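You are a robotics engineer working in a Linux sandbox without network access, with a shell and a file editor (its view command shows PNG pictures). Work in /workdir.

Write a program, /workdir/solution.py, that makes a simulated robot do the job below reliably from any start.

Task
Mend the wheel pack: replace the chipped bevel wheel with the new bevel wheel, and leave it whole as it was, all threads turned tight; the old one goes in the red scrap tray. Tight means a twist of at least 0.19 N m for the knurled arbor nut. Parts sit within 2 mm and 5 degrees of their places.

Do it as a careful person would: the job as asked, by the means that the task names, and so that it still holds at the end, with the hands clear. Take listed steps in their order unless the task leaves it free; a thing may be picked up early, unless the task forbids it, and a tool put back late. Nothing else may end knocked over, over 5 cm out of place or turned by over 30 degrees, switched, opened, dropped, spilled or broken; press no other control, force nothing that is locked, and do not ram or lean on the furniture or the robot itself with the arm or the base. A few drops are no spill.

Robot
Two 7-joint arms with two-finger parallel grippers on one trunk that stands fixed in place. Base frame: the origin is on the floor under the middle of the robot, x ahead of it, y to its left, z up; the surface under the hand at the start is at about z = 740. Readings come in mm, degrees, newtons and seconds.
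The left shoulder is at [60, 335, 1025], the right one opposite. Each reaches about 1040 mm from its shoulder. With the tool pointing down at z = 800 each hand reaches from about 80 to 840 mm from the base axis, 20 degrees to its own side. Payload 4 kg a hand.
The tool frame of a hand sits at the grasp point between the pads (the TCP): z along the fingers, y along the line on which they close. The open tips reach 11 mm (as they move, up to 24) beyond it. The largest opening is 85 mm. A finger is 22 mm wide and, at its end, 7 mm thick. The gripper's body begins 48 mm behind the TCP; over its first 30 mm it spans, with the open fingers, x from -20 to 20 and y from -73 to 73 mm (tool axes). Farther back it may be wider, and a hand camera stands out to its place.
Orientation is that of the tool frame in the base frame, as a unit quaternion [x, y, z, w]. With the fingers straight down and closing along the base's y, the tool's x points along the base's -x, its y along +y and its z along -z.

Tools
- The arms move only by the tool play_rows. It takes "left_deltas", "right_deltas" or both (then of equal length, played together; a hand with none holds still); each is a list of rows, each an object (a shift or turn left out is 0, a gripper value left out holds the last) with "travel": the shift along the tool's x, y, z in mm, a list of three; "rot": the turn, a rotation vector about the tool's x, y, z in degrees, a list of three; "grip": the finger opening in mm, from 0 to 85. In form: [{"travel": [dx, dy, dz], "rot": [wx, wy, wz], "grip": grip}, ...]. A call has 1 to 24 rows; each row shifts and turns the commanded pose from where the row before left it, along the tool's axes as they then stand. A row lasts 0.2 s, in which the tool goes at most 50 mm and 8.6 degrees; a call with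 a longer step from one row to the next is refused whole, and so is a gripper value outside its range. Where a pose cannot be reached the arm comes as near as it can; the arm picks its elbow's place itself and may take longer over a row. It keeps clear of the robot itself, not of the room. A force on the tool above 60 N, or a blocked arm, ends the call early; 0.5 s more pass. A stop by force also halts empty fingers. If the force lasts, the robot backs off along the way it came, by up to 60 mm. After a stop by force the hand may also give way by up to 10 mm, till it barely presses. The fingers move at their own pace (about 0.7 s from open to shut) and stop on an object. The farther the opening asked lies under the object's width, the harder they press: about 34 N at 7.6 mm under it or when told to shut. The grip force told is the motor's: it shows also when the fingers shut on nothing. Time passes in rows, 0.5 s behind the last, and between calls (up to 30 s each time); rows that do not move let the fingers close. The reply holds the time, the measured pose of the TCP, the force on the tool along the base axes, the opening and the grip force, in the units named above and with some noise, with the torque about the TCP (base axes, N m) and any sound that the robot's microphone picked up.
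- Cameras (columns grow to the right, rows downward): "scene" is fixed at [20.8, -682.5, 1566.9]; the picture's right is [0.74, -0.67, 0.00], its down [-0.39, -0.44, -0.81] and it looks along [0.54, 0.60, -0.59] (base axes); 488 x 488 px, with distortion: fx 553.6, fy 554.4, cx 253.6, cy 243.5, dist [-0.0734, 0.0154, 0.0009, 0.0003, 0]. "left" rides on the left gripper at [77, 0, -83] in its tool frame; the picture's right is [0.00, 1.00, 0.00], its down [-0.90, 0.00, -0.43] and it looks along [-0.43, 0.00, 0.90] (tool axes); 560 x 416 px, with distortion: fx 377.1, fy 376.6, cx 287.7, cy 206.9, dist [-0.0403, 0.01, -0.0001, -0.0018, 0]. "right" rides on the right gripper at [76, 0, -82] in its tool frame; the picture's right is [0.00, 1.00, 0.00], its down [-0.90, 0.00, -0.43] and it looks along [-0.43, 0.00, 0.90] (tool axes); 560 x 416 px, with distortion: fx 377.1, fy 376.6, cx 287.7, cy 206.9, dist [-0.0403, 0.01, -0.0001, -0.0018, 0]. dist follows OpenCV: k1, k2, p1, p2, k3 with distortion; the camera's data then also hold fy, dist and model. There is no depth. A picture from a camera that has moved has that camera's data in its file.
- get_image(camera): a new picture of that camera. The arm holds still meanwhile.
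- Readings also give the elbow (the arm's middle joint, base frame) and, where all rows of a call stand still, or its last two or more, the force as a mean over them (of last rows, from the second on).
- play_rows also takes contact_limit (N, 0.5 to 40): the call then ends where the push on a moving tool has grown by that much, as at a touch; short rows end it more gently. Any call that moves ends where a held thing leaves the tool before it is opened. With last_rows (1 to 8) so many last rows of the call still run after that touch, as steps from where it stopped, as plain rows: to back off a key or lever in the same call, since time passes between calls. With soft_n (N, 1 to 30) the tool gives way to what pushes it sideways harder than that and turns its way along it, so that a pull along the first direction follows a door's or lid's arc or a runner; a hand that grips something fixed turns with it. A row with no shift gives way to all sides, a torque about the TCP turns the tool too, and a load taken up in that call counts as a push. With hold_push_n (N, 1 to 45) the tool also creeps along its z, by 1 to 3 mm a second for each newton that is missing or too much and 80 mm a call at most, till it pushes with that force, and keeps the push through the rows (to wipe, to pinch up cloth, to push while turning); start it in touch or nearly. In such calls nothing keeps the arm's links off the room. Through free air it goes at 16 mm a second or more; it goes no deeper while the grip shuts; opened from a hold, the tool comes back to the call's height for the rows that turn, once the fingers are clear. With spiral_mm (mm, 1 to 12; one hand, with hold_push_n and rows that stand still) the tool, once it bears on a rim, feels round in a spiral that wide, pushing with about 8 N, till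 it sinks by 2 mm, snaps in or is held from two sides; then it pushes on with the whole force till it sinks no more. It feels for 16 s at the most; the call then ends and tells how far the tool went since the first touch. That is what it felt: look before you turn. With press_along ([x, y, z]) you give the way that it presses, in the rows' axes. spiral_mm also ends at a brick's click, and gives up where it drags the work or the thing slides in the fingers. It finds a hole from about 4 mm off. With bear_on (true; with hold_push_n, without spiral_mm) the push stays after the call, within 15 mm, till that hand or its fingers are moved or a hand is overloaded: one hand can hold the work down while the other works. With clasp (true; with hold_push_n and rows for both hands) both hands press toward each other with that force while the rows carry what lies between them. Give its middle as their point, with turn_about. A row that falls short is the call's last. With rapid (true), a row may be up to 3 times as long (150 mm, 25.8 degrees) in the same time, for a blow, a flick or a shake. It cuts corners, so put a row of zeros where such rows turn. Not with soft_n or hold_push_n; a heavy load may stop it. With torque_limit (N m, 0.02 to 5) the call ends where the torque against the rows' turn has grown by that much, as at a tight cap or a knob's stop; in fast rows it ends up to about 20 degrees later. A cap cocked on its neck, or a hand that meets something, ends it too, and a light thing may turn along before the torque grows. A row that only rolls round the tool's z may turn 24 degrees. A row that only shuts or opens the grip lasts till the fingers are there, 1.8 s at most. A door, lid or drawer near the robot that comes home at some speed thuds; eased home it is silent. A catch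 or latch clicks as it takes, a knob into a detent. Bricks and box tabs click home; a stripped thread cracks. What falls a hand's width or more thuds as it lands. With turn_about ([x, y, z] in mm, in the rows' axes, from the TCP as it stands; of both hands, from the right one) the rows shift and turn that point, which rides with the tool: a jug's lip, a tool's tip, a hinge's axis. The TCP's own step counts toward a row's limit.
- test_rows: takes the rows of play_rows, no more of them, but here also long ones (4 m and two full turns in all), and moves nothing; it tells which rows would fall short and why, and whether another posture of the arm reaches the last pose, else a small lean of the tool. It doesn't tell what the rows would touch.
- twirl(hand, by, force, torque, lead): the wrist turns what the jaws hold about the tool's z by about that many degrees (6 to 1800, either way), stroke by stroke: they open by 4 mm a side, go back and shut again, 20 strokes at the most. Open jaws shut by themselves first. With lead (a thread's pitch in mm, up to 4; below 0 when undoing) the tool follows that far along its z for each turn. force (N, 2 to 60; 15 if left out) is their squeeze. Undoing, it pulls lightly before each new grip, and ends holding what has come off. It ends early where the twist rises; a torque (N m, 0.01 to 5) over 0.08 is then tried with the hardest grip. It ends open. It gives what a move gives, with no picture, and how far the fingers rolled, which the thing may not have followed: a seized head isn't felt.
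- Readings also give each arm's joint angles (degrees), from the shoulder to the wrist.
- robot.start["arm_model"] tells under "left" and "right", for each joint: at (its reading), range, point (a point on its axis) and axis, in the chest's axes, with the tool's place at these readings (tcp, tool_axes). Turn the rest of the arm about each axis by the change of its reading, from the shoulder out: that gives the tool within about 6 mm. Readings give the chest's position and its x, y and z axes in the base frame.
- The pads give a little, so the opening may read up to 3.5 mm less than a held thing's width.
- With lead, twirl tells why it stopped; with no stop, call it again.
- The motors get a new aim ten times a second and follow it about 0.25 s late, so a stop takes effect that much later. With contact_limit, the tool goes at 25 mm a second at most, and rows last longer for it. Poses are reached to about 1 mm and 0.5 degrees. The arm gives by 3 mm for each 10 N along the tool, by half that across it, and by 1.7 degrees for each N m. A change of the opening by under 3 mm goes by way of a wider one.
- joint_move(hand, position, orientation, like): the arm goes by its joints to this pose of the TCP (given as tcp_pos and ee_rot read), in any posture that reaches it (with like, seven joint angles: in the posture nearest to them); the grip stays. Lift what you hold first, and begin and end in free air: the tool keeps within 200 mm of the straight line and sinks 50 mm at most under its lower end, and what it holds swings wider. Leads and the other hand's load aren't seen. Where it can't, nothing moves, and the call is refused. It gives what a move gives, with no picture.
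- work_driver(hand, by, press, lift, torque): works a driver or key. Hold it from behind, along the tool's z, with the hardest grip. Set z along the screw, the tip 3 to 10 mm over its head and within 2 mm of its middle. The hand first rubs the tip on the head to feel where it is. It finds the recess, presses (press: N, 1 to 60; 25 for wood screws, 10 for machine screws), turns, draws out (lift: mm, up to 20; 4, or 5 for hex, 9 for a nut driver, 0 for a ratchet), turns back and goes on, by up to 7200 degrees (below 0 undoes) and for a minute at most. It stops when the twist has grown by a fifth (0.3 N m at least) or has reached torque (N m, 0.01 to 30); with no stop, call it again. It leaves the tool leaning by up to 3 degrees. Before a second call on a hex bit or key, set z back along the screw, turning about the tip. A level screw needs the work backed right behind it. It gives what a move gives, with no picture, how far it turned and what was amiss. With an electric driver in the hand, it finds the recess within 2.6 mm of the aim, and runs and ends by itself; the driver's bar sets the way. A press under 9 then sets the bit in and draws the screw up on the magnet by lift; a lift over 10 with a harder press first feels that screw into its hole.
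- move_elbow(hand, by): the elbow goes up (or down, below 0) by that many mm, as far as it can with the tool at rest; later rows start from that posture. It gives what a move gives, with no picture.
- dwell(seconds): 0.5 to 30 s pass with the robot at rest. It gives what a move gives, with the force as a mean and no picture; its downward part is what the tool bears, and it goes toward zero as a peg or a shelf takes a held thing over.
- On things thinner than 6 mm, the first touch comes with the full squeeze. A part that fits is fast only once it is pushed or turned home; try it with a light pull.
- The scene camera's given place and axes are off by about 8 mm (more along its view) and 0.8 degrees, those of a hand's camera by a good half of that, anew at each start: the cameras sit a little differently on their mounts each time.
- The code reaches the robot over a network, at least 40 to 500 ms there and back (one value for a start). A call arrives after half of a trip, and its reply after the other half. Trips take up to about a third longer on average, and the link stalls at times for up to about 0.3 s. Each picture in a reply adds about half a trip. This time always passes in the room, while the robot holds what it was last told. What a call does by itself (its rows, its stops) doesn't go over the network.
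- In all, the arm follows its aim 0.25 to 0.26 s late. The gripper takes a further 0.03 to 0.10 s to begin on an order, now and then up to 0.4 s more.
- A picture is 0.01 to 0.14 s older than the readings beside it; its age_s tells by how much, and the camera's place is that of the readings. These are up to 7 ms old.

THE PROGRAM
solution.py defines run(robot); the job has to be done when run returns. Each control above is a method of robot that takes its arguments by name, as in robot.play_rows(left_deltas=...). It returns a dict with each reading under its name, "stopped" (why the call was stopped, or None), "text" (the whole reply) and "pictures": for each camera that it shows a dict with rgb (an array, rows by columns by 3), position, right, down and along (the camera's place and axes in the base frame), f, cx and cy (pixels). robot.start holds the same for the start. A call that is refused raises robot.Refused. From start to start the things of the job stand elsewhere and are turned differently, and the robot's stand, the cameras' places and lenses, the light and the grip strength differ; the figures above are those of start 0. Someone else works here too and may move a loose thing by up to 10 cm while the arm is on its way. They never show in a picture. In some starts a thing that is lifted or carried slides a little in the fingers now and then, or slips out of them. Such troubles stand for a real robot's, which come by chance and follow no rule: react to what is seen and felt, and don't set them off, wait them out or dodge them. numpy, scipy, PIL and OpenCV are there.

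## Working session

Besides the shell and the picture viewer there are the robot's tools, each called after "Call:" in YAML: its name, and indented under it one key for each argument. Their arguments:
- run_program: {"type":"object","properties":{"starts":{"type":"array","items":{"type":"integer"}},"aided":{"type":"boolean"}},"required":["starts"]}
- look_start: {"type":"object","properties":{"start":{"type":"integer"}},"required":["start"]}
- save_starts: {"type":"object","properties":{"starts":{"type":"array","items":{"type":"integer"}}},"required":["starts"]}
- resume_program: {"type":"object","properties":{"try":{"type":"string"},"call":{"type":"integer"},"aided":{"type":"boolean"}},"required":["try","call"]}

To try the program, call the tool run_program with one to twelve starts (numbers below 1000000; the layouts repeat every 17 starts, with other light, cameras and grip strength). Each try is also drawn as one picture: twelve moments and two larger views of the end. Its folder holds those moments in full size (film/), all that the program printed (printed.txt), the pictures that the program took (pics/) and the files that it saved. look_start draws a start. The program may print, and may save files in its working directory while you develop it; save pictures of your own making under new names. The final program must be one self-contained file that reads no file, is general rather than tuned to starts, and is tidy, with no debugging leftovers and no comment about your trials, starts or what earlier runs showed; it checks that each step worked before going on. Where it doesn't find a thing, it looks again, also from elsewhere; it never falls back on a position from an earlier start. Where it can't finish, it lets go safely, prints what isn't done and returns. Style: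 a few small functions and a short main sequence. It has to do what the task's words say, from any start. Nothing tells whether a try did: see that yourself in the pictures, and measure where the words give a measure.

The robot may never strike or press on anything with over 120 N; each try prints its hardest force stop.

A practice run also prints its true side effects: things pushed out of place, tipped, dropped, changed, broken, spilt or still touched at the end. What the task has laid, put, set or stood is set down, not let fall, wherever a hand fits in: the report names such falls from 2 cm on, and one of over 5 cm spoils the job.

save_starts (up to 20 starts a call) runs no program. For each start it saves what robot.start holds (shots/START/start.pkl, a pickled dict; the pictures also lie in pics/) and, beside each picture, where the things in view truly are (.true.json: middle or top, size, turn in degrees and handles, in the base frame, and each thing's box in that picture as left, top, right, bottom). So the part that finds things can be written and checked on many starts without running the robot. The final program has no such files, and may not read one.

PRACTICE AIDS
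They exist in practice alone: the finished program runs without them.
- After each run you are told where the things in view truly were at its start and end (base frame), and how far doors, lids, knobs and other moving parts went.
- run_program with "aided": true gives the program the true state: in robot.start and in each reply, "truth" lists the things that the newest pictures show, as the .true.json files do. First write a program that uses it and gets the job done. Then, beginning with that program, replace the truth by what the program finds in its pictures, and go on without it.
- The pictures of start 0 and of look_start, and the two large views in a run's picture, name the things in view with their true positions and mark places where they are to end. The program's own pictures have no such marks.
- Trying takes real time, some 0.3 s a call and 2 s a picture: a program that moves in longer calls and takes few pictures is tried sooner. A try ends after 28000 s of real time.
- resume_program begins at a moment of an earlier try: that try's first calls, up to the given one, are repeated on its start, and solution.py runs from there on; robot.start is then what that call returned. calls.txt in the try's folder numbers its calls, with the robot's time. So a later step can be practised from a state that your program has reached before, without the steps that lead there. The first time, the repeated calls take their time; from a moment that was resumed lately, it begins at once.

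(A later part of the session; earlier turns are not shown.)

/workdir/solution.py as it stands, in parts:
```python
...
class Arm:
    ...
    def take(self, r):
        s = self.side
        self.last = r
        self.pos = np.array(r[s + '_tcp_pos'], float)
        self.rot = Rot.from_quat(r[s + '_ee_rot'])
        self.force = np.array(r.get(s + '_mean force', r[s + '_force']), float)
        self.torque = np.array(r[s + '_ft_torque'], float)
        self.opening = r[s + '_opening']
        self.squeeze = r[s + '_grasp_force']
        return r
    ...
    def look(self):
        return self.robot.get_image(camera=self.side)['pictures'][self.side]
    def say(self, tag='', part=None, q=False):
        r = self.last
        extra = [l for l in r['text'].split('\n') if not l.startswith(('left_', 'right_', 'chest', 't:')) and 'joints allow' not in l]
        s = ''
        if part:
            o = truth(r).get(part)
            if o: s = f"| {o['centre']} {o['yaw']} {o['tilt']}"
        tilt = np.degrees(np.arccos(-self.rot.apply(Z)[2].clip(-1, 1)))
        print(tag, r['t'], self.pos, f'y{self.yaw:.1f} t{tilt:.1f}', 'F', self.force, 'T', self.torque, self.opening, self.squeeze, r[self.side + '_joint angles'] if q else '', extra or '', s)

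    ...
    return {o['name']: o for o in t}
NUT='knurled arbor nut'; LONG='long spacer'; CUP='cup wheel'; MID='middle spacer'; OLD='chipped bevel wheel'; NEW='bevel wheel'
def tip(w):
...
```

View /workdir/view/a.png

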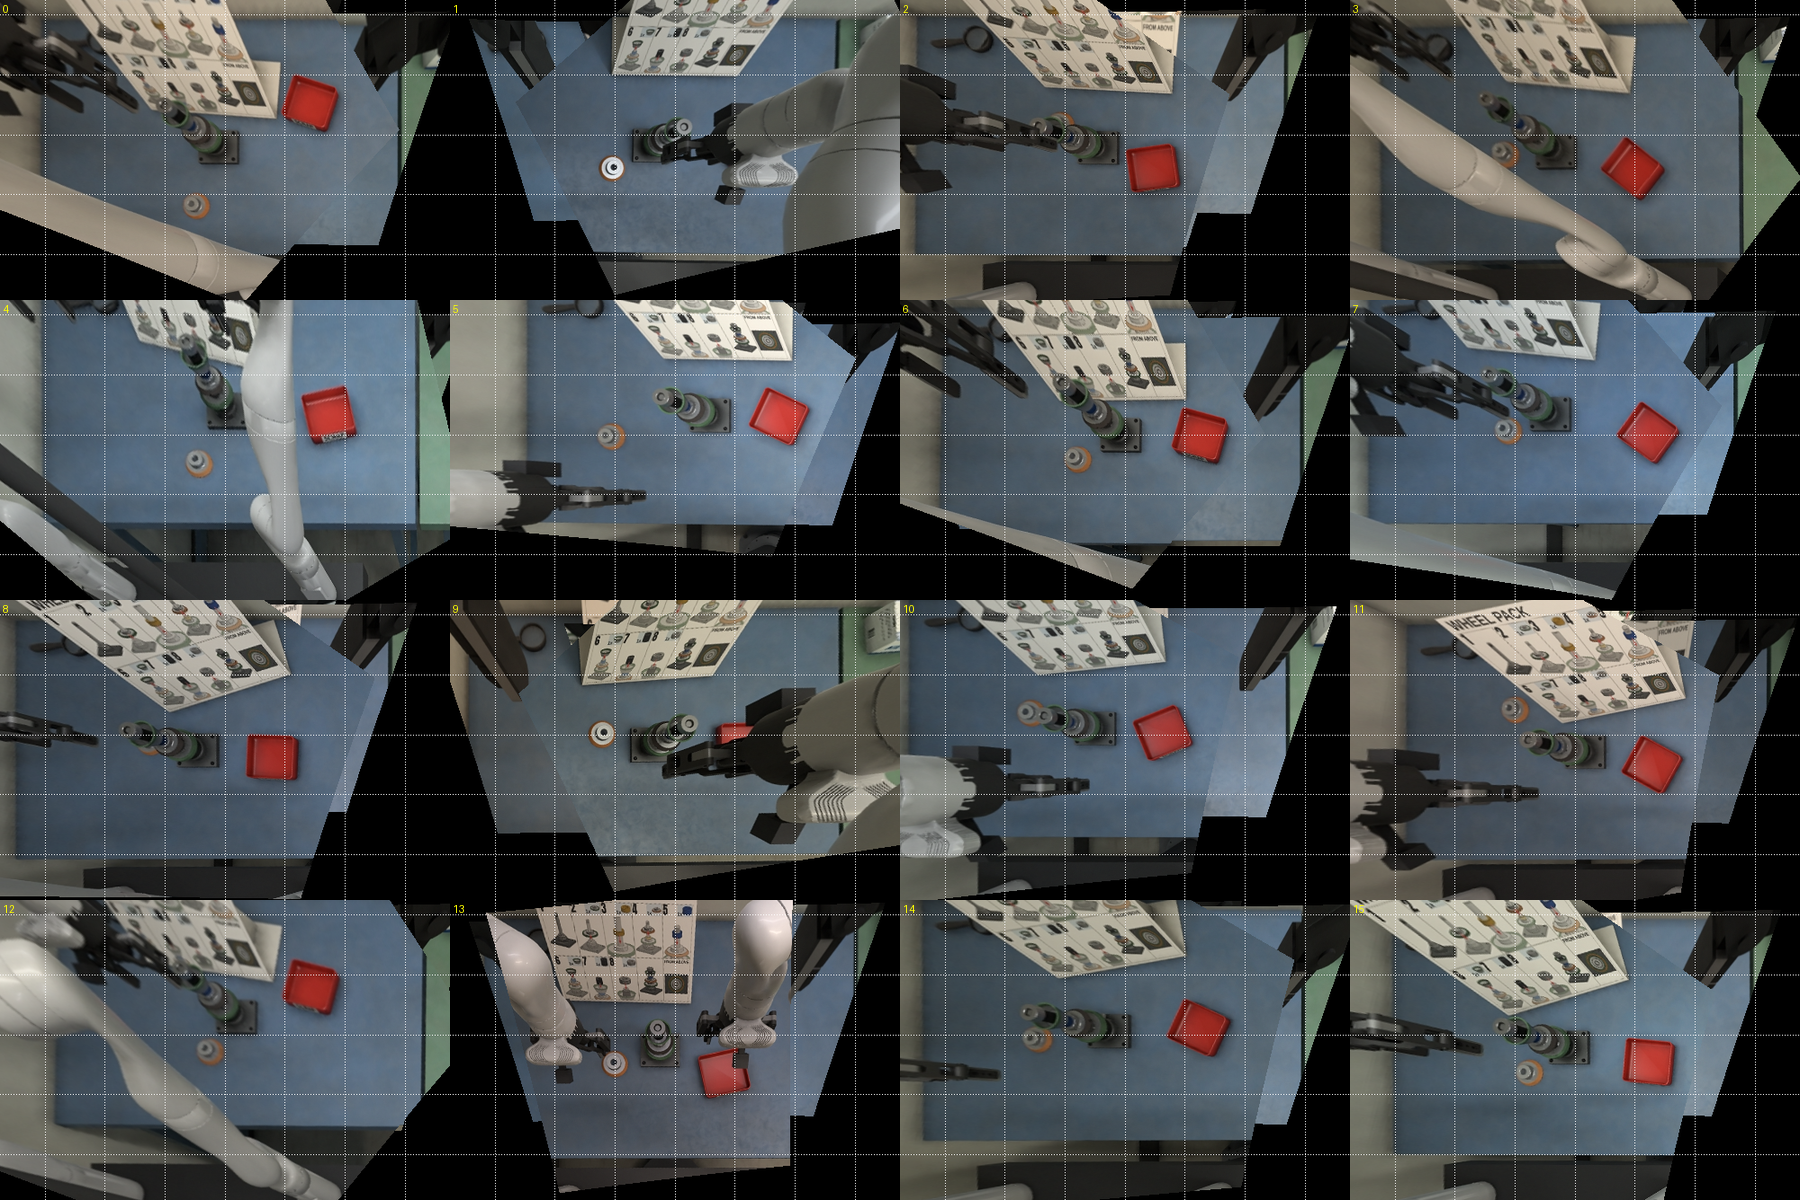

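```bash
cd /workdir; cat > aided.py <<'E'
import numpy as np, cv2, pickle
from collections import namedtuple
from scipy.spatial.transform import Rotation as Rot
np.set_printoptions(suppress=True, precision=1, linewidth=200)
UP = np.array([0, 0, 1.])
BENCH = 740.
ARBOR_TOP = 916.
Part = namedtuple('Part', 'name height width tip_at tilt seat')
NUT = Part('knurled arbor nut', 16, 43, 3, 0, 902.5)
LONG = Part('long spacer', 32, 32, 21.5, 0, 870)
CUP = Part('cup wheel', 28, 75, 18, 0, 862)
MID = Part('middle spacer', 16, 34, 3, 0, 846)
OLD = Part('chipped bevel wheel', 20, 46, 12, 35, 826)
NEW = OLD._replace(name='bevel wheel')
LOG = []; TRUE = {}

def wrap(a): return (a + 180) % 360 - 180
def attitude(h, t=0., r=0.): return Rot.from_euler('ZYX', [h, -t, 180 + r], degrees=True)
def reach(w): return np.sqrt(57.15**2 - (w / 2 - 5.46)**2) - 32.53
def note(r):
    t = r.get('truth') or []
    if isinstance(t, dict): t = t['things']
    for o in t: TRUE[o['name']] = dict(o, t=r.get('t'))

class Hand:
    def __init__(self, robot, side):
        self.robot, self.side = robot, side
        self.shoulder = np.array([60, 335 if side == 'left' else -335, 1025.])
        self.read(robot.start)
    def read(self, r):
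        s = self.side; self.last = r; note(r)
        self.pos = np.array(r[s + '_tcp_pos'], float)
        self.rot = Rot.from_quat(r[s + '_ee_rot'])
        h, p, ro = self.rot.as_euler('ZYX', degrees=True)
        self.heading = self.bearing(self.pos) + wrap(h - self.bearing(self.pos))
        self.tilt, self.roll = -p, wrap(ro - 180)
        self.force = np.array(r[s + '_force'], float); self.torque = np.array(r[s + '_ft_torque'], float)
        self.opening, self.squeeze = r[s + '_opening'], r[s + '_grasp_force']
        return r
    def bearing(self, p):
        return np.degrees(np.arctan2(p[1] - self.shoulder[1], p[0] - self.shoulder[0]))
    def play(self, rows, **kw):
        for i in range(0, len(rows), 24):
            r = self.read(self.robot.play_rows(**{self.side + '_deltas': rows[i:i + 24]}, **kw))
            if 'heard' in r['text'] or 'out of reach' in r['text'] or (r['stopped'] and 'as was asked' not in r['text']): self.say('!!')
            if r['stopped']: break
        return r
    def go(self, p, h=None, t=None, grip=None, step=45., **kw):
        a = np.r_[self.pos, self.heading, self.tilt, self.roll]
        b = np.r_[p, self.heading if h is None else h, self.tilt if t is None else t, 0 if h is not None else self.roll]
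        n = int(np.ceil(max(np.linalg.norm((b - a)[:3]) / step, np.linalg.norm((b - a)[3:]) / 8.3, 1)))
        w = np.linspace(a, b, n + 1); R = [attitude(*q[3:]) for q in w]
        rows = [{'travel': R[k].inv().apply(w[k + 1, :3] - w[k, :3]).tolist(), 'rot': (R[k].inv() * R[k + 1]).as_rotvec(degrees=True).tolist()} for k in range(n)]
        if grip is not None: rows[0]['grip'] = float(grip)
        return self.play(rows, **kw)
    def settle(self, p, h, t, tol=0.5):
        self.go(p, h, t)
        for k in range(4):
            e = p - self.pos
            if np.linalg.norm(e[:2]) < tol and abs(e[2]) < 1: break
            self.go(self.pos + e * 0.65, h, t)
    def grip(self, w): return self.play([{'grip': float(w)}])
    def look(self, tag='', cam=None):
        r = self.robot.get_image(camera=cam or self.side); note(r)
        p = r['pictures'][cam or self.side]
        LOG.append(dict(tag=tag, side=cam or self.side, pic=p, pos=self.pos, quat=self.rot.as_quat(), opening=self.opening, truth=r.get('truth')))
        return p
    def say(self, tag='', part=None, q=False):
        r = self.last
        extra = [l[:110] for l in r['text'].split('\n') if not l.startswith(('left_', 'right_', 'chest', 't:')) and 'joints allow' not in l]
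        extra = ['limit' if 'force on the tool changed' in e else e for e in extra]
        s = ''
        if part and part.name in TRUE:
            o = TRUE[part.name]; s = f"| {part.name[:7]} {o['centre']} y{o['yaw']} t{o['tilt']} rel {self.rot.inv().apply(o['centre'] - self.pos)}"
        print(tag, self.side[0], r['t'], self.pos, f'h{self.heading:.0f} t{self.tilt:.1f}', 'F', self.force, f'Tz {self.torque[2]:.2f}', self.opening, self.squeeze, np.round(r[self.side + '_joint angles']).astype(int) if q else '', r[self.side + '_elbow'] if q else '', extra or '', s)

def foot_in_tool(part):
    x = -7 if part.tilt else 0
    return np.array([x, 0, reach(part.width)]) - attitude(0, part.tilt).inv().apply(UP * part.tip_at)
def tcp_for(part, foot, h): return foot - attitude(h, part.tilt).apply(foot_in_tool(part))
SPHERES = np.array([[0, 0, 0, 35], [0, 45, -45, 30], [0, -45, -45, 30], [85, 0, -90, 28], [0, 0, -110, 60], [0, 0, -180, 60], [70, 0, -150, 50], [0, 0, -250, 55]], float)
def choose(H, part, foot, things):
    best = None
    for rel in range(-140, 141, 10):
        h = H.bearing(foot) + rel; R = attitude(h, part.tilt); p = tcp_for(part, foot, h)
        d = [np.linalg.norm(p + UP * z + R.apply([0, 0, -310]) - H.shoulder) for z in (0, 930 - foot[2])]
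        c = p + R.apply(SPHERES[:, :3])
        gap = min([60] + [(np.hypot(np.maximum(np.linalg.norm(c[:, :2] - o[:2], axis=1) - o[2], 0), np.maximum(c[:, 2] - o[3], 0)) - SPHERES[:, 3]).min() for o in things])
        score = min(gap, min(d) - 290, 720 - max(d)) - abs(rel) / 10
        if best is None or score > best[0]: best = score, h
    return best[1]
def foot_of(part): return np.array(TRUE[part.name]['centre']) - UP * part.height / 2
def wide(part): return min(85, part.width + 18)
def home(H):
    H.go(np.r_[H.pos[:2], max(H.pos[2], 1000)])
    p = np.array([400, H.shoulder[1] * 0.9, 1050]); H.go(p, np.clip(H.heading, -90, 90), 0); H.say('home', q=True)

def pick(H, part, foot, h):
    p = tcp_for(part, foot, h); on = foot[2] > 800
    top = tcp_for(part, np.r_[foot[:2], ARBOR_TOP + 25], h)
    H.go(top, h, part.tilt, grip=wide(part))
    if not on: H.look('high ' + part.name); H.go(p + UP * 35, h, part.tilt); H.look('near ' + part.name)
    if not on and np.linalg.norm(foot_of(part) - foot) > 1.5: print('MOVED', part.name, foot, foot_of(part)); return pick(H, part, foot_of(part), h)
    H.go(p + UP * 14, h, part.tilt, step=15)
    H.settle(p + UP * 12, h, part.tilt)
    H.go(p, step=4, contact_limit=6)
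    H.grip(part.width - 15); H.say('grip', part, q=True); H.look('gripped ' + part.name)
    z = p[2] + ARBOR_TOP + 15 - foot[2]
    H.go(np.r_[H.pos[:2], z], step=8 if on else 30); H.look('lifted ' + part.name); H.say('lift', part)

def put(H, part, foot, h):
    p = tcp_for(part, foot, h)
    H.go(np.r_[p[:2], H.pos[2]], h, part.tilt, step=30); H.go(p + UP * 10, h, part.tilt, step=30); H.look('held ' + part.name); H.say('carried', part)
    H.go(p - UP * 6, step=3, contact_limit=4); H.say('put', part, q=True)
    H.grip(wide(part)); H.go(np.r_[H.pos[:2], 970])

def fit(H, part, axis, h, off):
    p = tcp_for(part, np.r_[axis, ARBOR_TOP + 4], h) + off
    H.go(p + UP * 8, h, part.tilt, step=30); H.settle(p, h, part.tilt); H.look('hover ' + part.name); H.say('hover', part, q=True)
    H.go(H.pos - UP * 16, step=2, contact_limit=8); H.say('enter', part)
    if part is NUT: return
    z = tcp_for(part, np.r_[axis, part.seat], h)[2]
    for k in range(6):
        H.go(np.r_[H.pos[:2], z - 5], step=5, contact_limit=10); H.say('slide', part)
        if H.pos[2] < z + 1.5: break
    H.grip(wide(part)); H.go(np.r_[H.pos[:2], 990], step=25); H.look('after ' + part.name); H.say('out', part)

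PITCH = 1.4
def turn(deg, n): return [{'rot': [0, 0, deg / n], 'travel': [0, 0, PITCH * deg / 360 / n]}] * n
def back(deg, n): return [{'rot': [0, 0, deg / n]}] * n
def unscrew(H, axis):
    h = H.bearing(axis) - 66
    p = tcp_for(NUT, np.r_[axis, NUT.seat], h)
    H.go(p + UP * 40, h, 0, grip=wide(NUT)); H.look('pack'); H.settle(p, h, 0, 0.4); H.look('nut')
    rows = []
    for k in range(22):
        H.play(rows + [{'grip': 28}] + turn(-132, 11))
        f = H.force
        r = H.go(H.pos + UP * 12, step=2, contact_limit=6)
        if k % 4 == 0 or k > 10: H.say(f'undo {k} {f}', NUT, q=k % 4 == 0)
        if not r['stopped']: break
        rows = [{'grip': 52}] + back(132, 11)
    H.go(H.pos + UP * 12); H.look('lifted nut')

def screw(H, axis):
    for k in range(22):
        r = H.play(turn(132, 11), torque_limit=0.15)
        if k % 4 == 0 or k > 9 or r['stopped']: H.say(f'do {k}', NUT)
        if r['stopped']: break
        if k < 4:
            z = H.pos[2]; r = H.go(H.pos + UP * 3, step=1, contact_limit=5); H.say(f'pull {k}', NUT)
            if not r['stopped']: H.go(H.pos - UP * 6, step=1, contact_limit=4); H.say('reseat', NUT)
        H.play([{'grip': 52}] + back(-132, 11) + [{'grip': 28}])
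    for k in range(12):
        H.play(turn(2, 1) + [{}, {}]); H.say('tight', NUT)
        if abs(H.torque[2]) > 0.35: break
    H.grip(60); H.go(H.pos + UP * 80); H.look('end'); H.say('end', NUT)

def job(robot):
    L, R = Hand(robot, 'left'), Hand(robot, 'right')
    axis = np.array(TRUE[NUT.name]['centre'][:2]); tray = np.array(TRUE['red scrap tray inside']['top'])
    A, B = (L, R) if axis[1] > 0 else (R, L)
    for H in (B, A):
        sg = 1 if H is L else -1
        p = np.array([500, sg * 230, 1080]); H.go(p, H.bearing(p) - sg * 90 * (1 if H.heading * sg < 0 else -1), 25); H.look('survey'); H.say('survey', q=True)
        if H is B: home(H)
    things = [np.r_[axis, 55, 920], np.r_[tray[:2], 100, 768], np.r_[foot_of(NEW)[:2], 44, 760]]
    h = A.bearing(axis); A.go(np.r_[axis, 975] - attitude(h, 25).apply([77, 0, -83]) * [1, 1, 0], h, 25); A.look('top')
    unscrew(A, axis)
    spots = {}
    for part in (NUT, LONG, CUP, MID):
        best = None
        for x in np.arange(axis[0] - 280, axis[0], 10):
            for y in np.arange(axis[1] - 300, axis[1] + 300, 10):
                d = np.hypot(x - A.shoulder[0], y - A.shoulder[1])
                gap = min(np.hypot(x - o[0], y - o[1]) - o[2] - (40 if o[3] > 900 else 0) for o in things)
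                s = min(gap, 90) * 5 - np.hypot(x - axis[0], y - axis[1]) - 5 * max(0, 330 - d) - 5 * max(0, d - 620)
                if best is None or s > best[0]: best = s, np.array([x, y, BENCH])
        if part is not NUT: pick(A, part, np.r_[axis, part.seat], A.bearing(axis))
        put(A, part, best[1], choose(A, part, best[1], things))
        things.append(np.r_[best[1][:2], part.width / 2, BENCH + part.height])
    if A is L: home(L)
    pick(R, OLD, np.r_[axis, OLD.seat], R.bearing(axis))
    R.look('', 'scene')
    put(R, OLD, tray, choose(R, OLD, tray, things[:1])); R.look('tray'); R.say('tray', OLD); home(R)
    def others(f): return [o for o in things if np.linalg.norm(o[:2] - f[:2]) > 20]
    for H, part, off in ((L, NEW, [1, 0, 0]), (A, MID, [0, 1.5, 0]), (A, CUP, [1, 1, 0]), (A, LONG, [-1.5, 0, 0]), (A, NUT, [0, 0, 0])):
        f = foot_of(part); pick(H, part, f, choose(H, part, f, others(f)))
        fit(H, part, axis, H.bearing(axis) + (66 if part is NUT else 0), np.array(off))
        if H is not A: home(H)
    screw(A, axis)

def run(robot):
    try: job(robot)
    finally:
        with open('log.pkl', 'wb') as f: pickle.dump(LOG, f)
E
cp aided.py solution.py
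```

```text
(no output)
```

Call:
run_program:
  starts: [0,5]
  aided: true

```text
start 0: the program ran to its end; ended at 419 s after 250 calls; force stops 0; side effects: none; picture: runs/011_start0/film.png
truly, at the start (base frame, mm): flute wheel middle [555.0, 28.0, 804.0], turned -90.0 degrees; bevel wheel middle [359.0, 107.0, 750.0], turned -114.0 degrees; middle spacer middle [555.0, 28.0, 854.0], turned -90.0 degrees; cup wheel middle [555.0, 28.0, 876.0], turned -90.0 degrees; long spacer middle [555.0, 28.0, 886.0], turned -90.0 degrees; knurled arbor nut middle [555.0, 28.0, 911.0], turned -90.0 degrees; chipped bevel wheel middle [555.0, 28.0, 836.0], turned -90.0 degrees; red scrap tray inside top [694.0, -284.0, 744.0], turned 72.0 degrees
truly, at the end (base frame, mm): flute wheel middle [555.0, 28.0, 804.0], turned -90.0 degrees; bevel wheel middle [555.0, 28.0, 836.0], turned -31.0 degrees; middle spacer middle [555.0, 28.0, 854.0], turned -90.0 degrees; cup wheel middle [555.0, 28.0, 876.0], turned -99.0 degrees; long spacer middle [555.0, 28.0, 886.0], turned -90.0 degrees; knurled arbor nut middle [555.0, 28.0, 911.0], turned -62.0 degrees; chipped bevel wheel middle [695.0, -285.0, 754.0], turned -123.0 degrees; red scrap tray inside top [694.0, -284.0, 744.0], turned 72.0 degrees; leaflet middle [763.0, 41.0, 873.0], turned -94.0 degrees; red scrap tray middle [694.0, -284.0, 754.0], turned -108.0 degrees
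55.   28.2 933.3] h-98 t0.2 F [ 0.8  0.1 -1. ] Tz 0.01 41.4 33.1    | knurled [555.0, 28.0, 916.0] y158.0 t0 rel [ 0.1 -0.  17.3]
reseat l 332.5 [555.   28.2 933.3] h-98 t0.2 F [-0.6  0.3 -0.1] Tz -0.03 41.4 33.2   ['limit'] | knurled [555.0, 28.0, 916.0] y158.0 t0 rel [ 0.1 -0.  17.3]
pull 1 l 340.8 [555.   28.6 932.8] h-98 t0.1 F [ 3.2  0.8 -2.8] Tz -0.02 42.7 33.5    | knurled [555.0, 28.0, 916.0] y26.0 t0 rel [ 0.6 -0.1 16.8]
reseat l 342.6 [555.   28.6 932.8] h-98 t0.1 F [0.6 1.9 2.8] Tz -0.04 42.7 34.2    | knurled [555.0, 28.0, 916.0] y26.0 t0 rel [ 0.6 -0.1 16.8]
pull 2 l 350.7 [554.9  28.3 929.8] h-98 t-0.3 F [ 2.5  0.8 -2.4] Tz -0.01 42.4 33.7    | knurled [555.0, 28.0, 915.0] y-106.0 t0 rel [ 0.4 -0.1 14.8]
reseat l 352.6 [554.9  28.3 929.8] h-98 t-0.3 F [0.7 2.  2.2] Tz -0.04 42.4 33.9    | knurled [555.0, 28.0, 915.0] y-106.0 t0 rel [ 0.4 -0.1 14.8]
pull 3 l 361.6 [555.1  28.2 926.4] h-98 t-0.0 F [-1.6  1.6  0.6] Tz -0.06 42.4 33.6   ['limit'] | knurled [555.0, 28.0, 915.0] y122.0 t0 rel [ 0.2  0.1 11.4]
do 4 l 369.3 [555.   28.5 925.6] h-98 t-0.0 F [0.3 2.8 1.7] Tz 0.04 42.8 33.9    | knurled [555.0, 28.0, 914.0] y-10.0 t0 rel [ 0.5 -0.1 11.6]
do 8 l 396.9 [555.1  28.6 925. ] h-98 t-0.2 F [0.9 1.9 1.5] Tz -0.03 42.2 34.1    | knurled [555.0, 28.0, 912.0] y-179.0 t0 rel [ 0.7  0.  13. ]
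!! l 411.0 [554.8  29.  925.3] h-70 t0.2 F [0.  1.6 0.6] Tz -0.26 41.5 33.4   ['stopped in row 11 (left hand): the torque grew by the amount asked; the commanded pose is now the measured one'] 
do 10 l 411.0 [554.8  29.  925.3] h-70 t0.2 F [0.  1.6 0.6] Tz -0.26 41.5 33.4   ['stopped in row 11 (left hand): the torque grew by the amount asked; the commanded pose is now the measured one'] | knurled [555.0, 28.0, 911.0] y-56.0 t0 rel [ 1.   0.1 14.3]
tight l 412.2 [554.8  29.  925.3] h-71 t-0.0 F [-0.5 -0.1 -0.5] Tz 0.27 41.5 34.3    | knurled [555.0, 28.0, 911.0] y-57.0 t0 rel [ 1.   0.1 14.3]
tight l 413.4 [554.8  29.  925.3] h-73 t-0.0 F [0.1 0.7 0.2] Tz 0.26 41.5 33.9    | knurled [555.0, 28.0, 911.0] y-59.0 t0 rel [ 1.   0.1 14.3]
tight l 414.7 [554.9  29.  925.2] h-75 t0.0 F [ 0.1 -0.7 -0.1] Tz 0.31 41.5 33.9    | knurled [555.0, 28.0, 911.0] y-61.0 t0 rel [ 1.   0.2 14.2]
tight l 415.9 [554.9  29.  925.2] h-77 t0.0 F [0.7 0.3 0. ] Tz 0.36 41.5 33.7    | knurled [555.0, 28.0, 911.0] y-62.0 t0 rel [ 1.   0.2 14.2]
end l 418.8 [ 552.8   29.1 1004.5] h-78 t0.0 F [-1.3 -0.3 -0.4] Tz -0.01 59.8 0.1    | knurled [555.0, 28.0, 911.0] y-62.0 t0 rel [ 1.5 -1.7 93.5]

start 5: the program ran to its end; ended at 436 s after 258 calls; force stops 0; side effects: none; picture: runs/011_start5/film.png
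truly, at the start (base frame, mm): flute wheel middle [655.0, -122.0, 804.0], turned -90.0 degrees; bevel wheel middle [583.0, 208.0, 750.0], turned -73.0 degrees; middle spacer middle [655.0, -122.0, 854.0], turned -90.0 degrees; cup wheel middle [655.0, -122.0, 876.0], turned -90.0 degrees; long spacer middle [655.0, -122.0, 886.0], turned -90.0 degrees; knurled arbor nut middle [655.0, -122.0, 911.0], turned -90.0 degrees; chipped bevel wheel middle [655.0, -122.0, 836.0], turned -90.0 degrees; red scrap tray inside top [650.0, -354.0, 744.0], turned 65.0 degrees
truly, at the end (base frame, mm): flute wheel middle [655.0, -122.0, 804.0], turned -90.0 degrees; bevel wheel middle [655.0, -122.0, 836.0], turned -96.0 degrees; middle spacer middle [655.0, -122.0, 854.0], turned -88.0 degrees; cup wheel middle [655.0, -122.0, 876.0], turned -89.0 degrees; long spacer middle [655.0, -122.0, 886.0], turned -69.0 degrees; knurled arbor nut middle [655.0, -122.0, 911.0], turned 140.0 degrees; chipped bevel wheel middle [651.0, -354.0, 754.0], turned -112.0 degrees; red scrap tray inside top [650.0, -354.0, 744.0], turned 65.0 degrees; leaflet middle [935.0, -178.0, 873.0], turned -90.0 degrees; red scrap tray middle [650.0, -354.0, 754.0], turned -115.0 degrees
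urled [656.0, -122.0, 923.0] y140.0 t2 rel [ 1.6 -0.  17.2]
reseat r 343.1 [ 654.1 -121.3  934. ] h-46 t-0.1 F [-1.9  0.1 -1.1] Tz -0.03 42.9 34.7    | knurled [655.0, -122.0, 917.0] y140.0 t0 rel [ 1.2 -0.1 17. ]
pull 1 r 351.5 [ 654.8 -121.8  933.4] h-46 t0.2 F [ 0.7 -0.9 -4.6] Tz -0.06 42.9 34.7    | knurled [655.0, -122.0, 916.0] y8.0 t0 rel [ 0.2 -0.  17.4]
reseat r 353.3 [ 654.8 -121.8  933.4] h-46 t0.1 F [-1.2 -1.2  2.5] Tz 0.00 42.9 35.1    | knurled [655.0, -122.0, 916.0] y8.0 t0 rel [ 0.3 -0.1 17.4]
pull 2 r 361.9 [ 655.  -122.2  930.6] h-46 t0.3 F [-0.7 -0.7 -0.2] Tz 0.00 41.8 35.1   ['limit'] | knurled [655.0, -122.0, 916.0] y-122.0 t0 rel [-0.2 -0.1 14.6]
pull 3 r 370.4 [ 655.6 -122.6  930.1] h-47 t0.0 F [ 2.4 -2.3 -3.7] Tz 0.08 42.7 35.0    | knurled [655.0, -122.0, 915.0] y105.0 t0 rel [-0.9 -0.  15.1]
reseat r 372.2 [ 655.6 -122.6  930. ] h-47 t0.3 F [ 0.5 -2.9  3.2] Tz 0.07 42.7 34.8    | knurled [655.0, -122.0, 915.0] y105.0 t0 rel [-0.9  0.  15. ]
do 4 r 379.4 [ 654.6 -121.7  927.6] h-46 t0.3 F [ 1.1 -1.  -0.3] Tz -0.05 42.0 35.5    | knurled [655.0, -122.0, 915.0] y-27.0 t0 rel [ 0.4 -0.1 12.6]
do 8 r 407.1 [ 654.8 -122.   927.6] h-46 t0.3 F [ 3.5 -0.4 -0.1] Tz 0.00 42.7 35.0    | knurled [655.0, -122.0, 912.0] y165.0 t0 rel [ 0.1 -0.1 15.6]
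do 10 r 422.0 [ 654.8 -121.8  926.8] h-46 t0.3 F [ 1.2  0.  -1.8] Tz -0.02 42.9 34.9    | knurled [655.0, -122.0, 911.0] y-99.0 t0 rel [ 0.2 -0.  15.8]
!! r 429.7 [ 655.4 -122.1  928.2] h-23 t0.3 F [-1.  -0.2  1.8] Tz 0.00 41.9 34.6   ['stopped in row 11 (right hand): the torque grew by the amount asked; the commanded pose is now the measured on'] 
do 11 r 429.7 [ 655.4 -122.1  928.2] h-23 t0.3 F [-1.  -0.2  1.8] Tz 0.00 41.9 34.6   ['stopped in row 11 (right hand): the torque grew by the amount asked; the commanded pose is now the measured on'] | knurled [655.0, -122.0, 911.0] y145.0 t0 rel [-0.5 -0.1 17.2]
tight r 430.9 [ 655.5 -122.1  928.2] h-24 t0.1 F [-2.7  1.4  0.1] Tz 0.35 41.9 34.8    | knurled [655.0, -122.0, 911.0] y144.0 t0 rel [-0.5  0.  17.2]
tight r 432.2 [ 655.4 -122.1  928.2] h-26 t0.3 F [-2.4  1.   0.7] Tz 0.31 41.9 34.8    | knurled [655.0, -122.0, 911.0] y142.0 t0 rel [-0.5 -0.  17.2]
tight r 433.4 [ 655.5 -122.1  928.2] h-28 t0.1 F [-2.4  1.4  0.2] Tz 0.38 41.9 34.8    | knurled [655.0, -122.0, 911.0] y140.0 t0 rel [-0.5  0.  17.2]
end r 435.5 [ 655.5 -121.6 1010.1] h-29 t0.4 F [-0.4  0.2 -0.1] Tz -0.02 60.3 0.1    | knurled [655.0, -122.0, 911.0] y140.0 t0 rel [-1.   0.8 99.1]
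```

```bash
cd /workdir; ls runs/*; 
```

```text
runs/002_start0:
calls.txt
film
film.png
pics
printed.txt
solution.py

runs/003_start0:
calls.txt
film
film.png
pics
printed.txt
solution.py

runs/004_start0:
calls.txt
film
film.png
pics
printed.txt
solution.py

runs/005_start0:
calls.txt
film
film.png
pics
printed.txt
solution.py

runs/006_start0:
calls.txt
film
film.png
pics
printed.txt
solution.py

runs/007_start0:
calls.txt
film
film.png
pics
printed.txt
solution.py

runs/008_start0:
calls.txt
film
film.png
pics
printed.txt
solution.py

runs/009_start0:
calls.txt
film
film.png
pics
printed.txt
solution.py

runs/010_start0:
calls.txt
film
film.png
pics
printed.txt
solution.py

runs/011_start0:
calls.txt
film
film.png
log.pkl
pics
printed.txt
solution.py

runs/011_start5:
calls.txt
film
film.png
log.pkl
pics
printed.txt
solution.py
```

```bash
cd /workdir; grep -E "^(hover|enter|slide|!!|survey|home|undo 1[0-9]|pull 0|do 0)" runs/011_start0/printed.txt | sed 's/  */ /g' | cut -c1-215; echo; grep -E "^(hover|!!|survey|home|put|undo 1[0-9])" runs/011_start5/printed.txt | sed 's/  */ /g'| cut -c1-215
```

```text
survey r 2.9 [ 499.6 -231.4 1080.1] h103 t25.3 F [ 0.2 0.4 -0.6] Tz 0.01 85.1 0.0 [ 7 23 16 78 -29 91 115] [224.2, -318.2, 1410.6] 
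home r 5.3 [ 400.5 -301.3 1050.8] h90 t0.3 F [ 0.2 -0.7 0.4] Tz -0.01 85.1 0.0 [ 20 5 18 101 -2 74 88] [100.8, -322.3, 1446.8] 
survey l 8.0 [ 499.8 230.1 1080.2] h-103 t24.8 F [-0.6 0.1 -0.2] Tz 0.01 85.4 0.1 [-11 23 -11 77 -20 87 106] [221.6, 363.6, 1413.0] 
home l 174.3 [ 400.1 302.8 1049.6] h-56 t-0.0 F [ 0.5 0.5 -0.8] Tz -0.02 52.0 0.0 [ 14 5 10 101 -1 74 53] [100.4, 325.0, 1443.0] 
home r 203.6 [ 401.6 -304.8 1050. ] h4 t0.2 F [1. 0. 0.8] Tz -0.01 64.3 0.0 [ 38 5 38 101 -4 74 5] [99.0, -309.1, 1444.2] 
hover l 223.2 [549.8 31.4 953.4] h-32 t34.8 F [ 0.1 1.2 -1.1] Tz -0.02 45.1 33.6 [ 56 24 34 110 -48 20 45] [164.9, 185.7, 1407.3] | bevel w [556.0, 28.0, 929.0] y-28.0 t0 rel [-8.1 -0.4 24.1]
enter l 225.6 [549.9 31.1 938.9] h-32 t34.8 F [-1.3 -0.1 0.1] Tz -0.01 45.1 33.6 | bevel w [556.0, 28.0, 914.0] y-29.0 t6 rel [-8.6 -0.6 24.3]
slide l 229.9 [549.7 31.8 860.6] h-32 t35.0 F [-3.2 0.8 0.9] Tz -0.04 45.0 33.5 ['limit'] | bevel w [555.0, 28.0, 836.0] y-30.0 t1 rel [-8.8 0.4 23.9]
hover l 251.3 [554.6 29.2 947. ] h-32 t-0.3 F [ 0.9 0.3 -0.8] Tz -0.03 34.1 33.4 [ 52 46 44 66 -31 80 21] [255.3, 97.0, 1313.7] | middle [554.0, 29.0, 928.0] y-90.0 t0 rel [-0.3 0.4 19. ]
enter l 253.7 [554.8 28.5 931.4] h-32 t-0.1 F [ 2.8 -2. 0.2] Tz 0.00 34.1 33.9 | middle [555.0, 29.0, 913.0] y-90.0 t0 rel [-0.1 -0.6 18.4]
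slide l 257.0 [554.6 28.4 872.4] h-32 t0.0 F [ 0. -1.3 7.6] Tz -0.01 34.1 33.3 | middle [555.0, 28.0, 854.0] y-90.0 t0 rel [ 0.5 0.1 18.4]
hover l 277.1 [556.3 28.8 952.2] h-32 t-0.4 F [-0.5 -0.5 -1. ] Tz 0.03 74.6 33.6 [ 51 45 43 64 -29 81 19] [255.8, 101.0, 1319.9] | cup whe [557.0, 28.0, 932.0] y-100.0 t1 rel [ 1.2 0.3 20.2]
enter l 279.5 [554.9 28.7 937.1] h-32 t-0.4 F [-1.4 -1.6 -0.4] Tz 0.00 74.6 34.0 | cup whe [556.0, 28.0, 917.0] y-100.0 t1 rel [ 1.4 -0.1 20.1]
slide l 282.4 [554.7 28.3 896. ] h-32 t-0.1 F [-1.2 -0.1 0.8] Tz -0.02 74.6 33.7 ['limit'] | cup whe [555.0, 28.0, 876.0] y-100.0 t1 rel [ 0.4 0. 20. ]
hover l 300.1 [553.5 28.4 964.9] h-32 t0.1 F [-0.2 -0.1 0.3] Tz -0.02 32.0 34.2 [ 51 44 42 64 -28 81 18] [252.2, 105.3, 1326.6] | long sp [554.0, 28.0, 934.0] y-90.0 t0 rel [ 0.6 0.2 30.9]
enter l 302.6 [554. 27.9 949.6] h-32 t0.2 F [ 1.6 1.9 -0.7] Tz 0.01 32.0 34.0 | long sp [555.0, 28.0, 919.0] y-90.0 t1 rel [ 0.7 -0.5 30.6]
slide l 305.2 [554.5 28. 916.5] h-32 t0.1 F [0.5 1.4 1.1] Tz 0.04 32.0 33.6 ['limit'] | long sp [555.0, 28.0, 886.0] y-90.0 t0 rel [ 0.4 -0.2 30.5]
hover l 324.5 [555.3 28. 945.8] h34 t-0.0 F [ 0.1 -0.6 -0.6] Tz -0.02 41.8 33.7 [ 56 49 55 66 -39 83 -41] [246.6, 68.4, 1298.9] | knurled [555.0, 28.0, 929.0] y-69.0 t0 rel [-0.2 -0.2 16.8]
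enter l 326.9 [555. 28.2 933.8] h34 t-0.0 F [-1.2 1.1 4.3] Tz 0.03 41.4 34.1 | knurled [555.0, 28.0, 917.0] y-70.0 t0 rel [-0.1 0.2 16.8]
do 0 l 329.8 [555. 28.2 933.3] h-98 t0.2 F [-1.1 1.7 3.3] Tz 0.02 41.4 33.6 | knurled [555.0, 28.0, 916.0] y158.0 t0 rel [ 0.1 -0. 17.3]
pull 0 l 331.0 [555. 28.2 933.3] h-98 t0.2 F [ 0.8 0.1 -1. ] Tz 0.01 41.4 33.1 | knurled [555.0, 28.0, 916.0] y158.0 t0 rel [ 0.1 -0. 17.3]
!! l 411.0 [554.8 29. 925.3] h-70 t0.2 F [0. 1.6 0.6] Tz -0.26 41.5 33.4 ['stopped in row 11 (left hand): the torque grew by the amount asked; the commanded pose is now the measured one'] 

survey l 2.7 [ 499.4 230.3 1080.3] h-103 t25.2 F [-0.7 -0.1 0.4] Tz -0.02 85.0 0.0 [-12 23 -14 77 -19 86 105] [218.4, 372.0, 1410.3] 
home l 5.3 [ 399.2 300.4 1049.7] h-90 t-0.0 F [ 0. -0.3 -0.4] Tz 0.02 85.0 0.0 [ -5 6 -11 100 1 74 84] [96.6, 338.4, 1446.3] 
survey r 8.0 [ 500.2 -230. 1080.2] h103 t25.2 F [ 1.6 0.2 -0.5] Tz -0.01 85.1 0.0 [-37 34 -60 76 4 84 85] [240.1, -475.5, 1374.3] 
put r 110.9 [506.4 -13.5 771.3] h26 t0.2 F [-0.7 0.5 -0.3] Tz -0.02 41.5 35.4 [ 33 50 -4 84 4 46 -13] [331.1, -158.5, 1296.3] ['limit'] | knurled [506.0, -14.0, 748.0] y-138.0 t0 rel [-0.7 0.2 23.3]
put r 130.8 [ 474.9 -171.8 786.3] h82 t-0.0 F [-0.4 0.6 1.3] Tz 0.01 31.3 34.6 [ 11 40 -14 106 15 36 47] [327.6, -281.0, 1346.2] ['limit'] | long sp [475.0, -172.0, 756.0] y-28.0 t0 rel [-0.2 0.2 30.3]
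put r 155.2 [414.8 -82.5 773.3] h85 t-0.2 F [-0.5 -0.8 0.6] Tz -0.02 74.6 35.5 [ 24 41 -15 108 18 34 34] [314.0, -223.9, 1343.7] ['limit'] | cup whe [415.0, -82.0, 754.0] y-24.0 t0 rel [ 0.6 0.2 19.3]
put r 175.1 [ 474.8 -283.4 766.4] h-53 t-0.3 F [-0.3 -0.2 0.3] Tz -0.03 33.4 35.0 [ 12 39 9 112 -12 30 -48] [321.9, -279.5, 1348.3] ['limit'] | middle [475.0, -283.0, 748.0] y-162.0 t0 rel [-0.1 -0.4 18.4]
put r 198.8 [ 643.5 -354.1 777.6] h-2 t35.2 F [-0.3 -1. 0.2] Tz 0.00 45.7 34.5 [ -2 44 2 115 6 -14 -6] [353.8, -344.1, 1326.3] ['limit'] | chipped [651.0, -354.0, 754.0] y-112.0 t0 rel [-7.5 -0.3 23.6]
home r 205.1 [ 399. -301.6 1051.1] h-2 t0.3 F [-0.6 0.3 0.5] Tz -0.02 63.8 0.2 [ -3 5 -8 100 1 74 -8] [96.9, -338.0, 1443.5] 
hover l 221.5 [ 650.3 -118.1 953.1] h-38 t35.2 F [ 0.2 -0.1 -1.2] Tz -0.01 45.6 34.2 [41 41 6 74 -9 30 7] [273.7, 153.6, 1342.3] | bevel w [657.0, -123.0, 929.0] y-96.0 t1 rel [-7.1 -0.1 24.5]
home l 235.3 [ 400.5 301. 1050.5] h-38 t0.1 F [0.7 0.4 0.9] Tz -0.02 64.1 0.1 [ 14 5 11 100 -1 74 34] [96.0, 325.8, 1445.0] 
hover r 255.7 [ 655. -120.1 945.9] h19 t0.4 F [-1.2 -1.1 -0.4] Tz -0.02 33.4 35.7 [ 13 50 -16 49 12 82 -6] [375.4, -261.1, 1296.1] | middle [655.0, -120.0, 927.0] y-89.0 t1 rel [-0.1 -0.1 18.9]
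hover r 284.0 [ 655.9 -121. 952.4] h20 t-0.0 F [ 0.4 -0.5 -0.2] Tz 0.00 74.6 34.8 [ 14 50 -14 47 10 84 -4] [374.9, -255.1, 1295.8] | cup whe [656.0, -121.0, 933.0] y-89.0 t0 rel [ 0.1 0. 19.4]
hover r 310.3 [ 653.7 -121.8 964.4] h20 t0.2 F [ 0.6 -0.2 -0.3] Tz 0.01 31.9 34.9 [ 14 49 -14 47 10 84 -5] [368.5, -258.6, 1304.0] | long sp [654.0, -122.0, 935.0] y-70.0 t1 rel [ 0.1 0.3 29.4]
hover r 334.5 [ 654.9 -121.6 945.7] h86 t-0.1 F [-0.2 0.6 -1.3] Tz 0.00 42.9 34.6 [ 10 52 -27 48 21 84 56] [386.7, -281.4, 1286.1] | knurled [655.0, -120.0, 928.0] y-88.0 t0 rel [ 1.6 0. 17.7]
!! r 429.7 [ 655.4 -122.1 928.2] h-23 t0.3 F [-1. -0.2 1.8] Tz 0.00 41.9 34.6 ['stopped in row 11 (right hand): the torque grew by the amount asked; the commanded pose is now the measured on'] 
```

View /workdir/runs/011_start5/film.png

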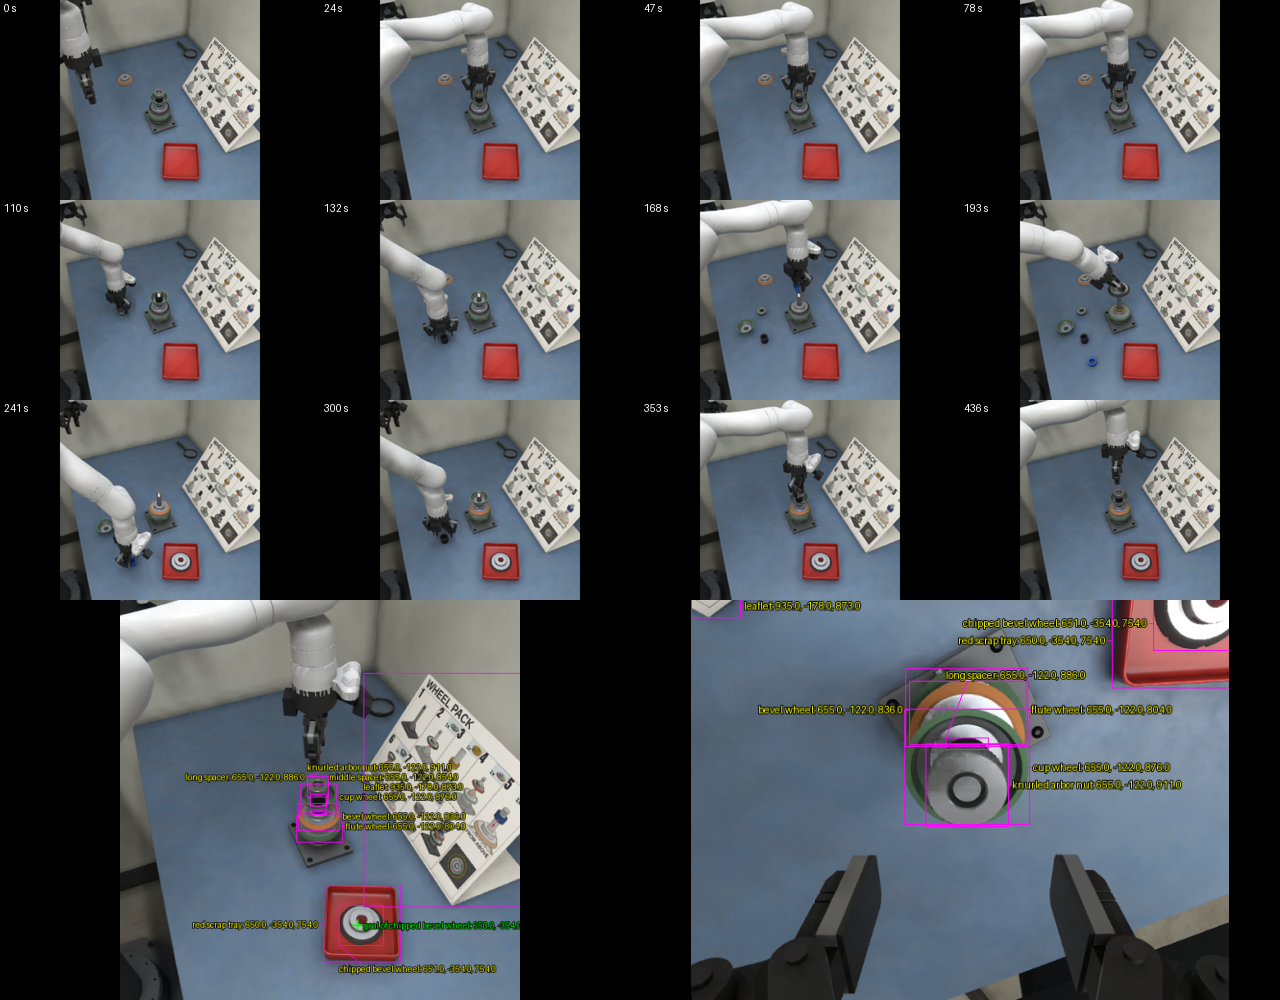

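```bash
cd /workdir; python3 - <<'E'
s=open('aided.py').read()
s=s.replace("""            if r['stopped']: break
        return r
    def go""","""            if self.held and (self.opening < self.held.width - 6 or 'left the' in r['text'] or 'leaves' in r['text']):
                part, self.held = self.held, None
                self.say('LOST', part); print(r['text']); self.look('lost'); self.read(self.robot.dwell(seconds=2)); self.look('lost2'); self.look('lost', 'scene'); self.say('LOST2', part)
                raise SystemError
            if r['stopped']: break
        return r
    def go""")
s=s.replace("self.read(robot.start)\n","self.read(robot.start); self.held = None\n")
s=s.replace("    def grip(self, w): return self.play","    def grip(self, w):\n        self.held = None\n        return self.play")
s=s.replace("H.grip(part.width - 15); H.say","H.grip(part.width - 15); H.held = part; H.say")
s=s.replace("H.go(H.pos + UP * 12); H.look('lifted nut')","H.held = NUT; H.go(H.pos + UP * 12); H.look('lifted nut'); H.say('lift', NUT)")
s=s.replace("def screw(H, axis):\n","def screw(H, axis):\n    H.held = None\n")
s=s.replace("(L, NEW, [1, 0, 0]), (A, MID, [0, 1.5, 0]), (A, CUP, [1, 1, 0]), (A, LONG, [-1.5, 0, 0])","(L, NEW, [0, 0, 0]), (A, MID, [0, 2.2, 0]), (A, CUP, [0, 0, 0]), (A, LONG, [0, 0, 0])")
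s=s.replace("    try: job(robot)\n","    try: job(robot)\n    except SystemError: pass\n")
s=s.replace("pickle.dump(LOG, f)","pickle.dump(LOG, f)\n        print(' ' * 2500)")
open('aided.py','w').write(s)
E
cp aided.py solution.py
```

```text
(no output)
```

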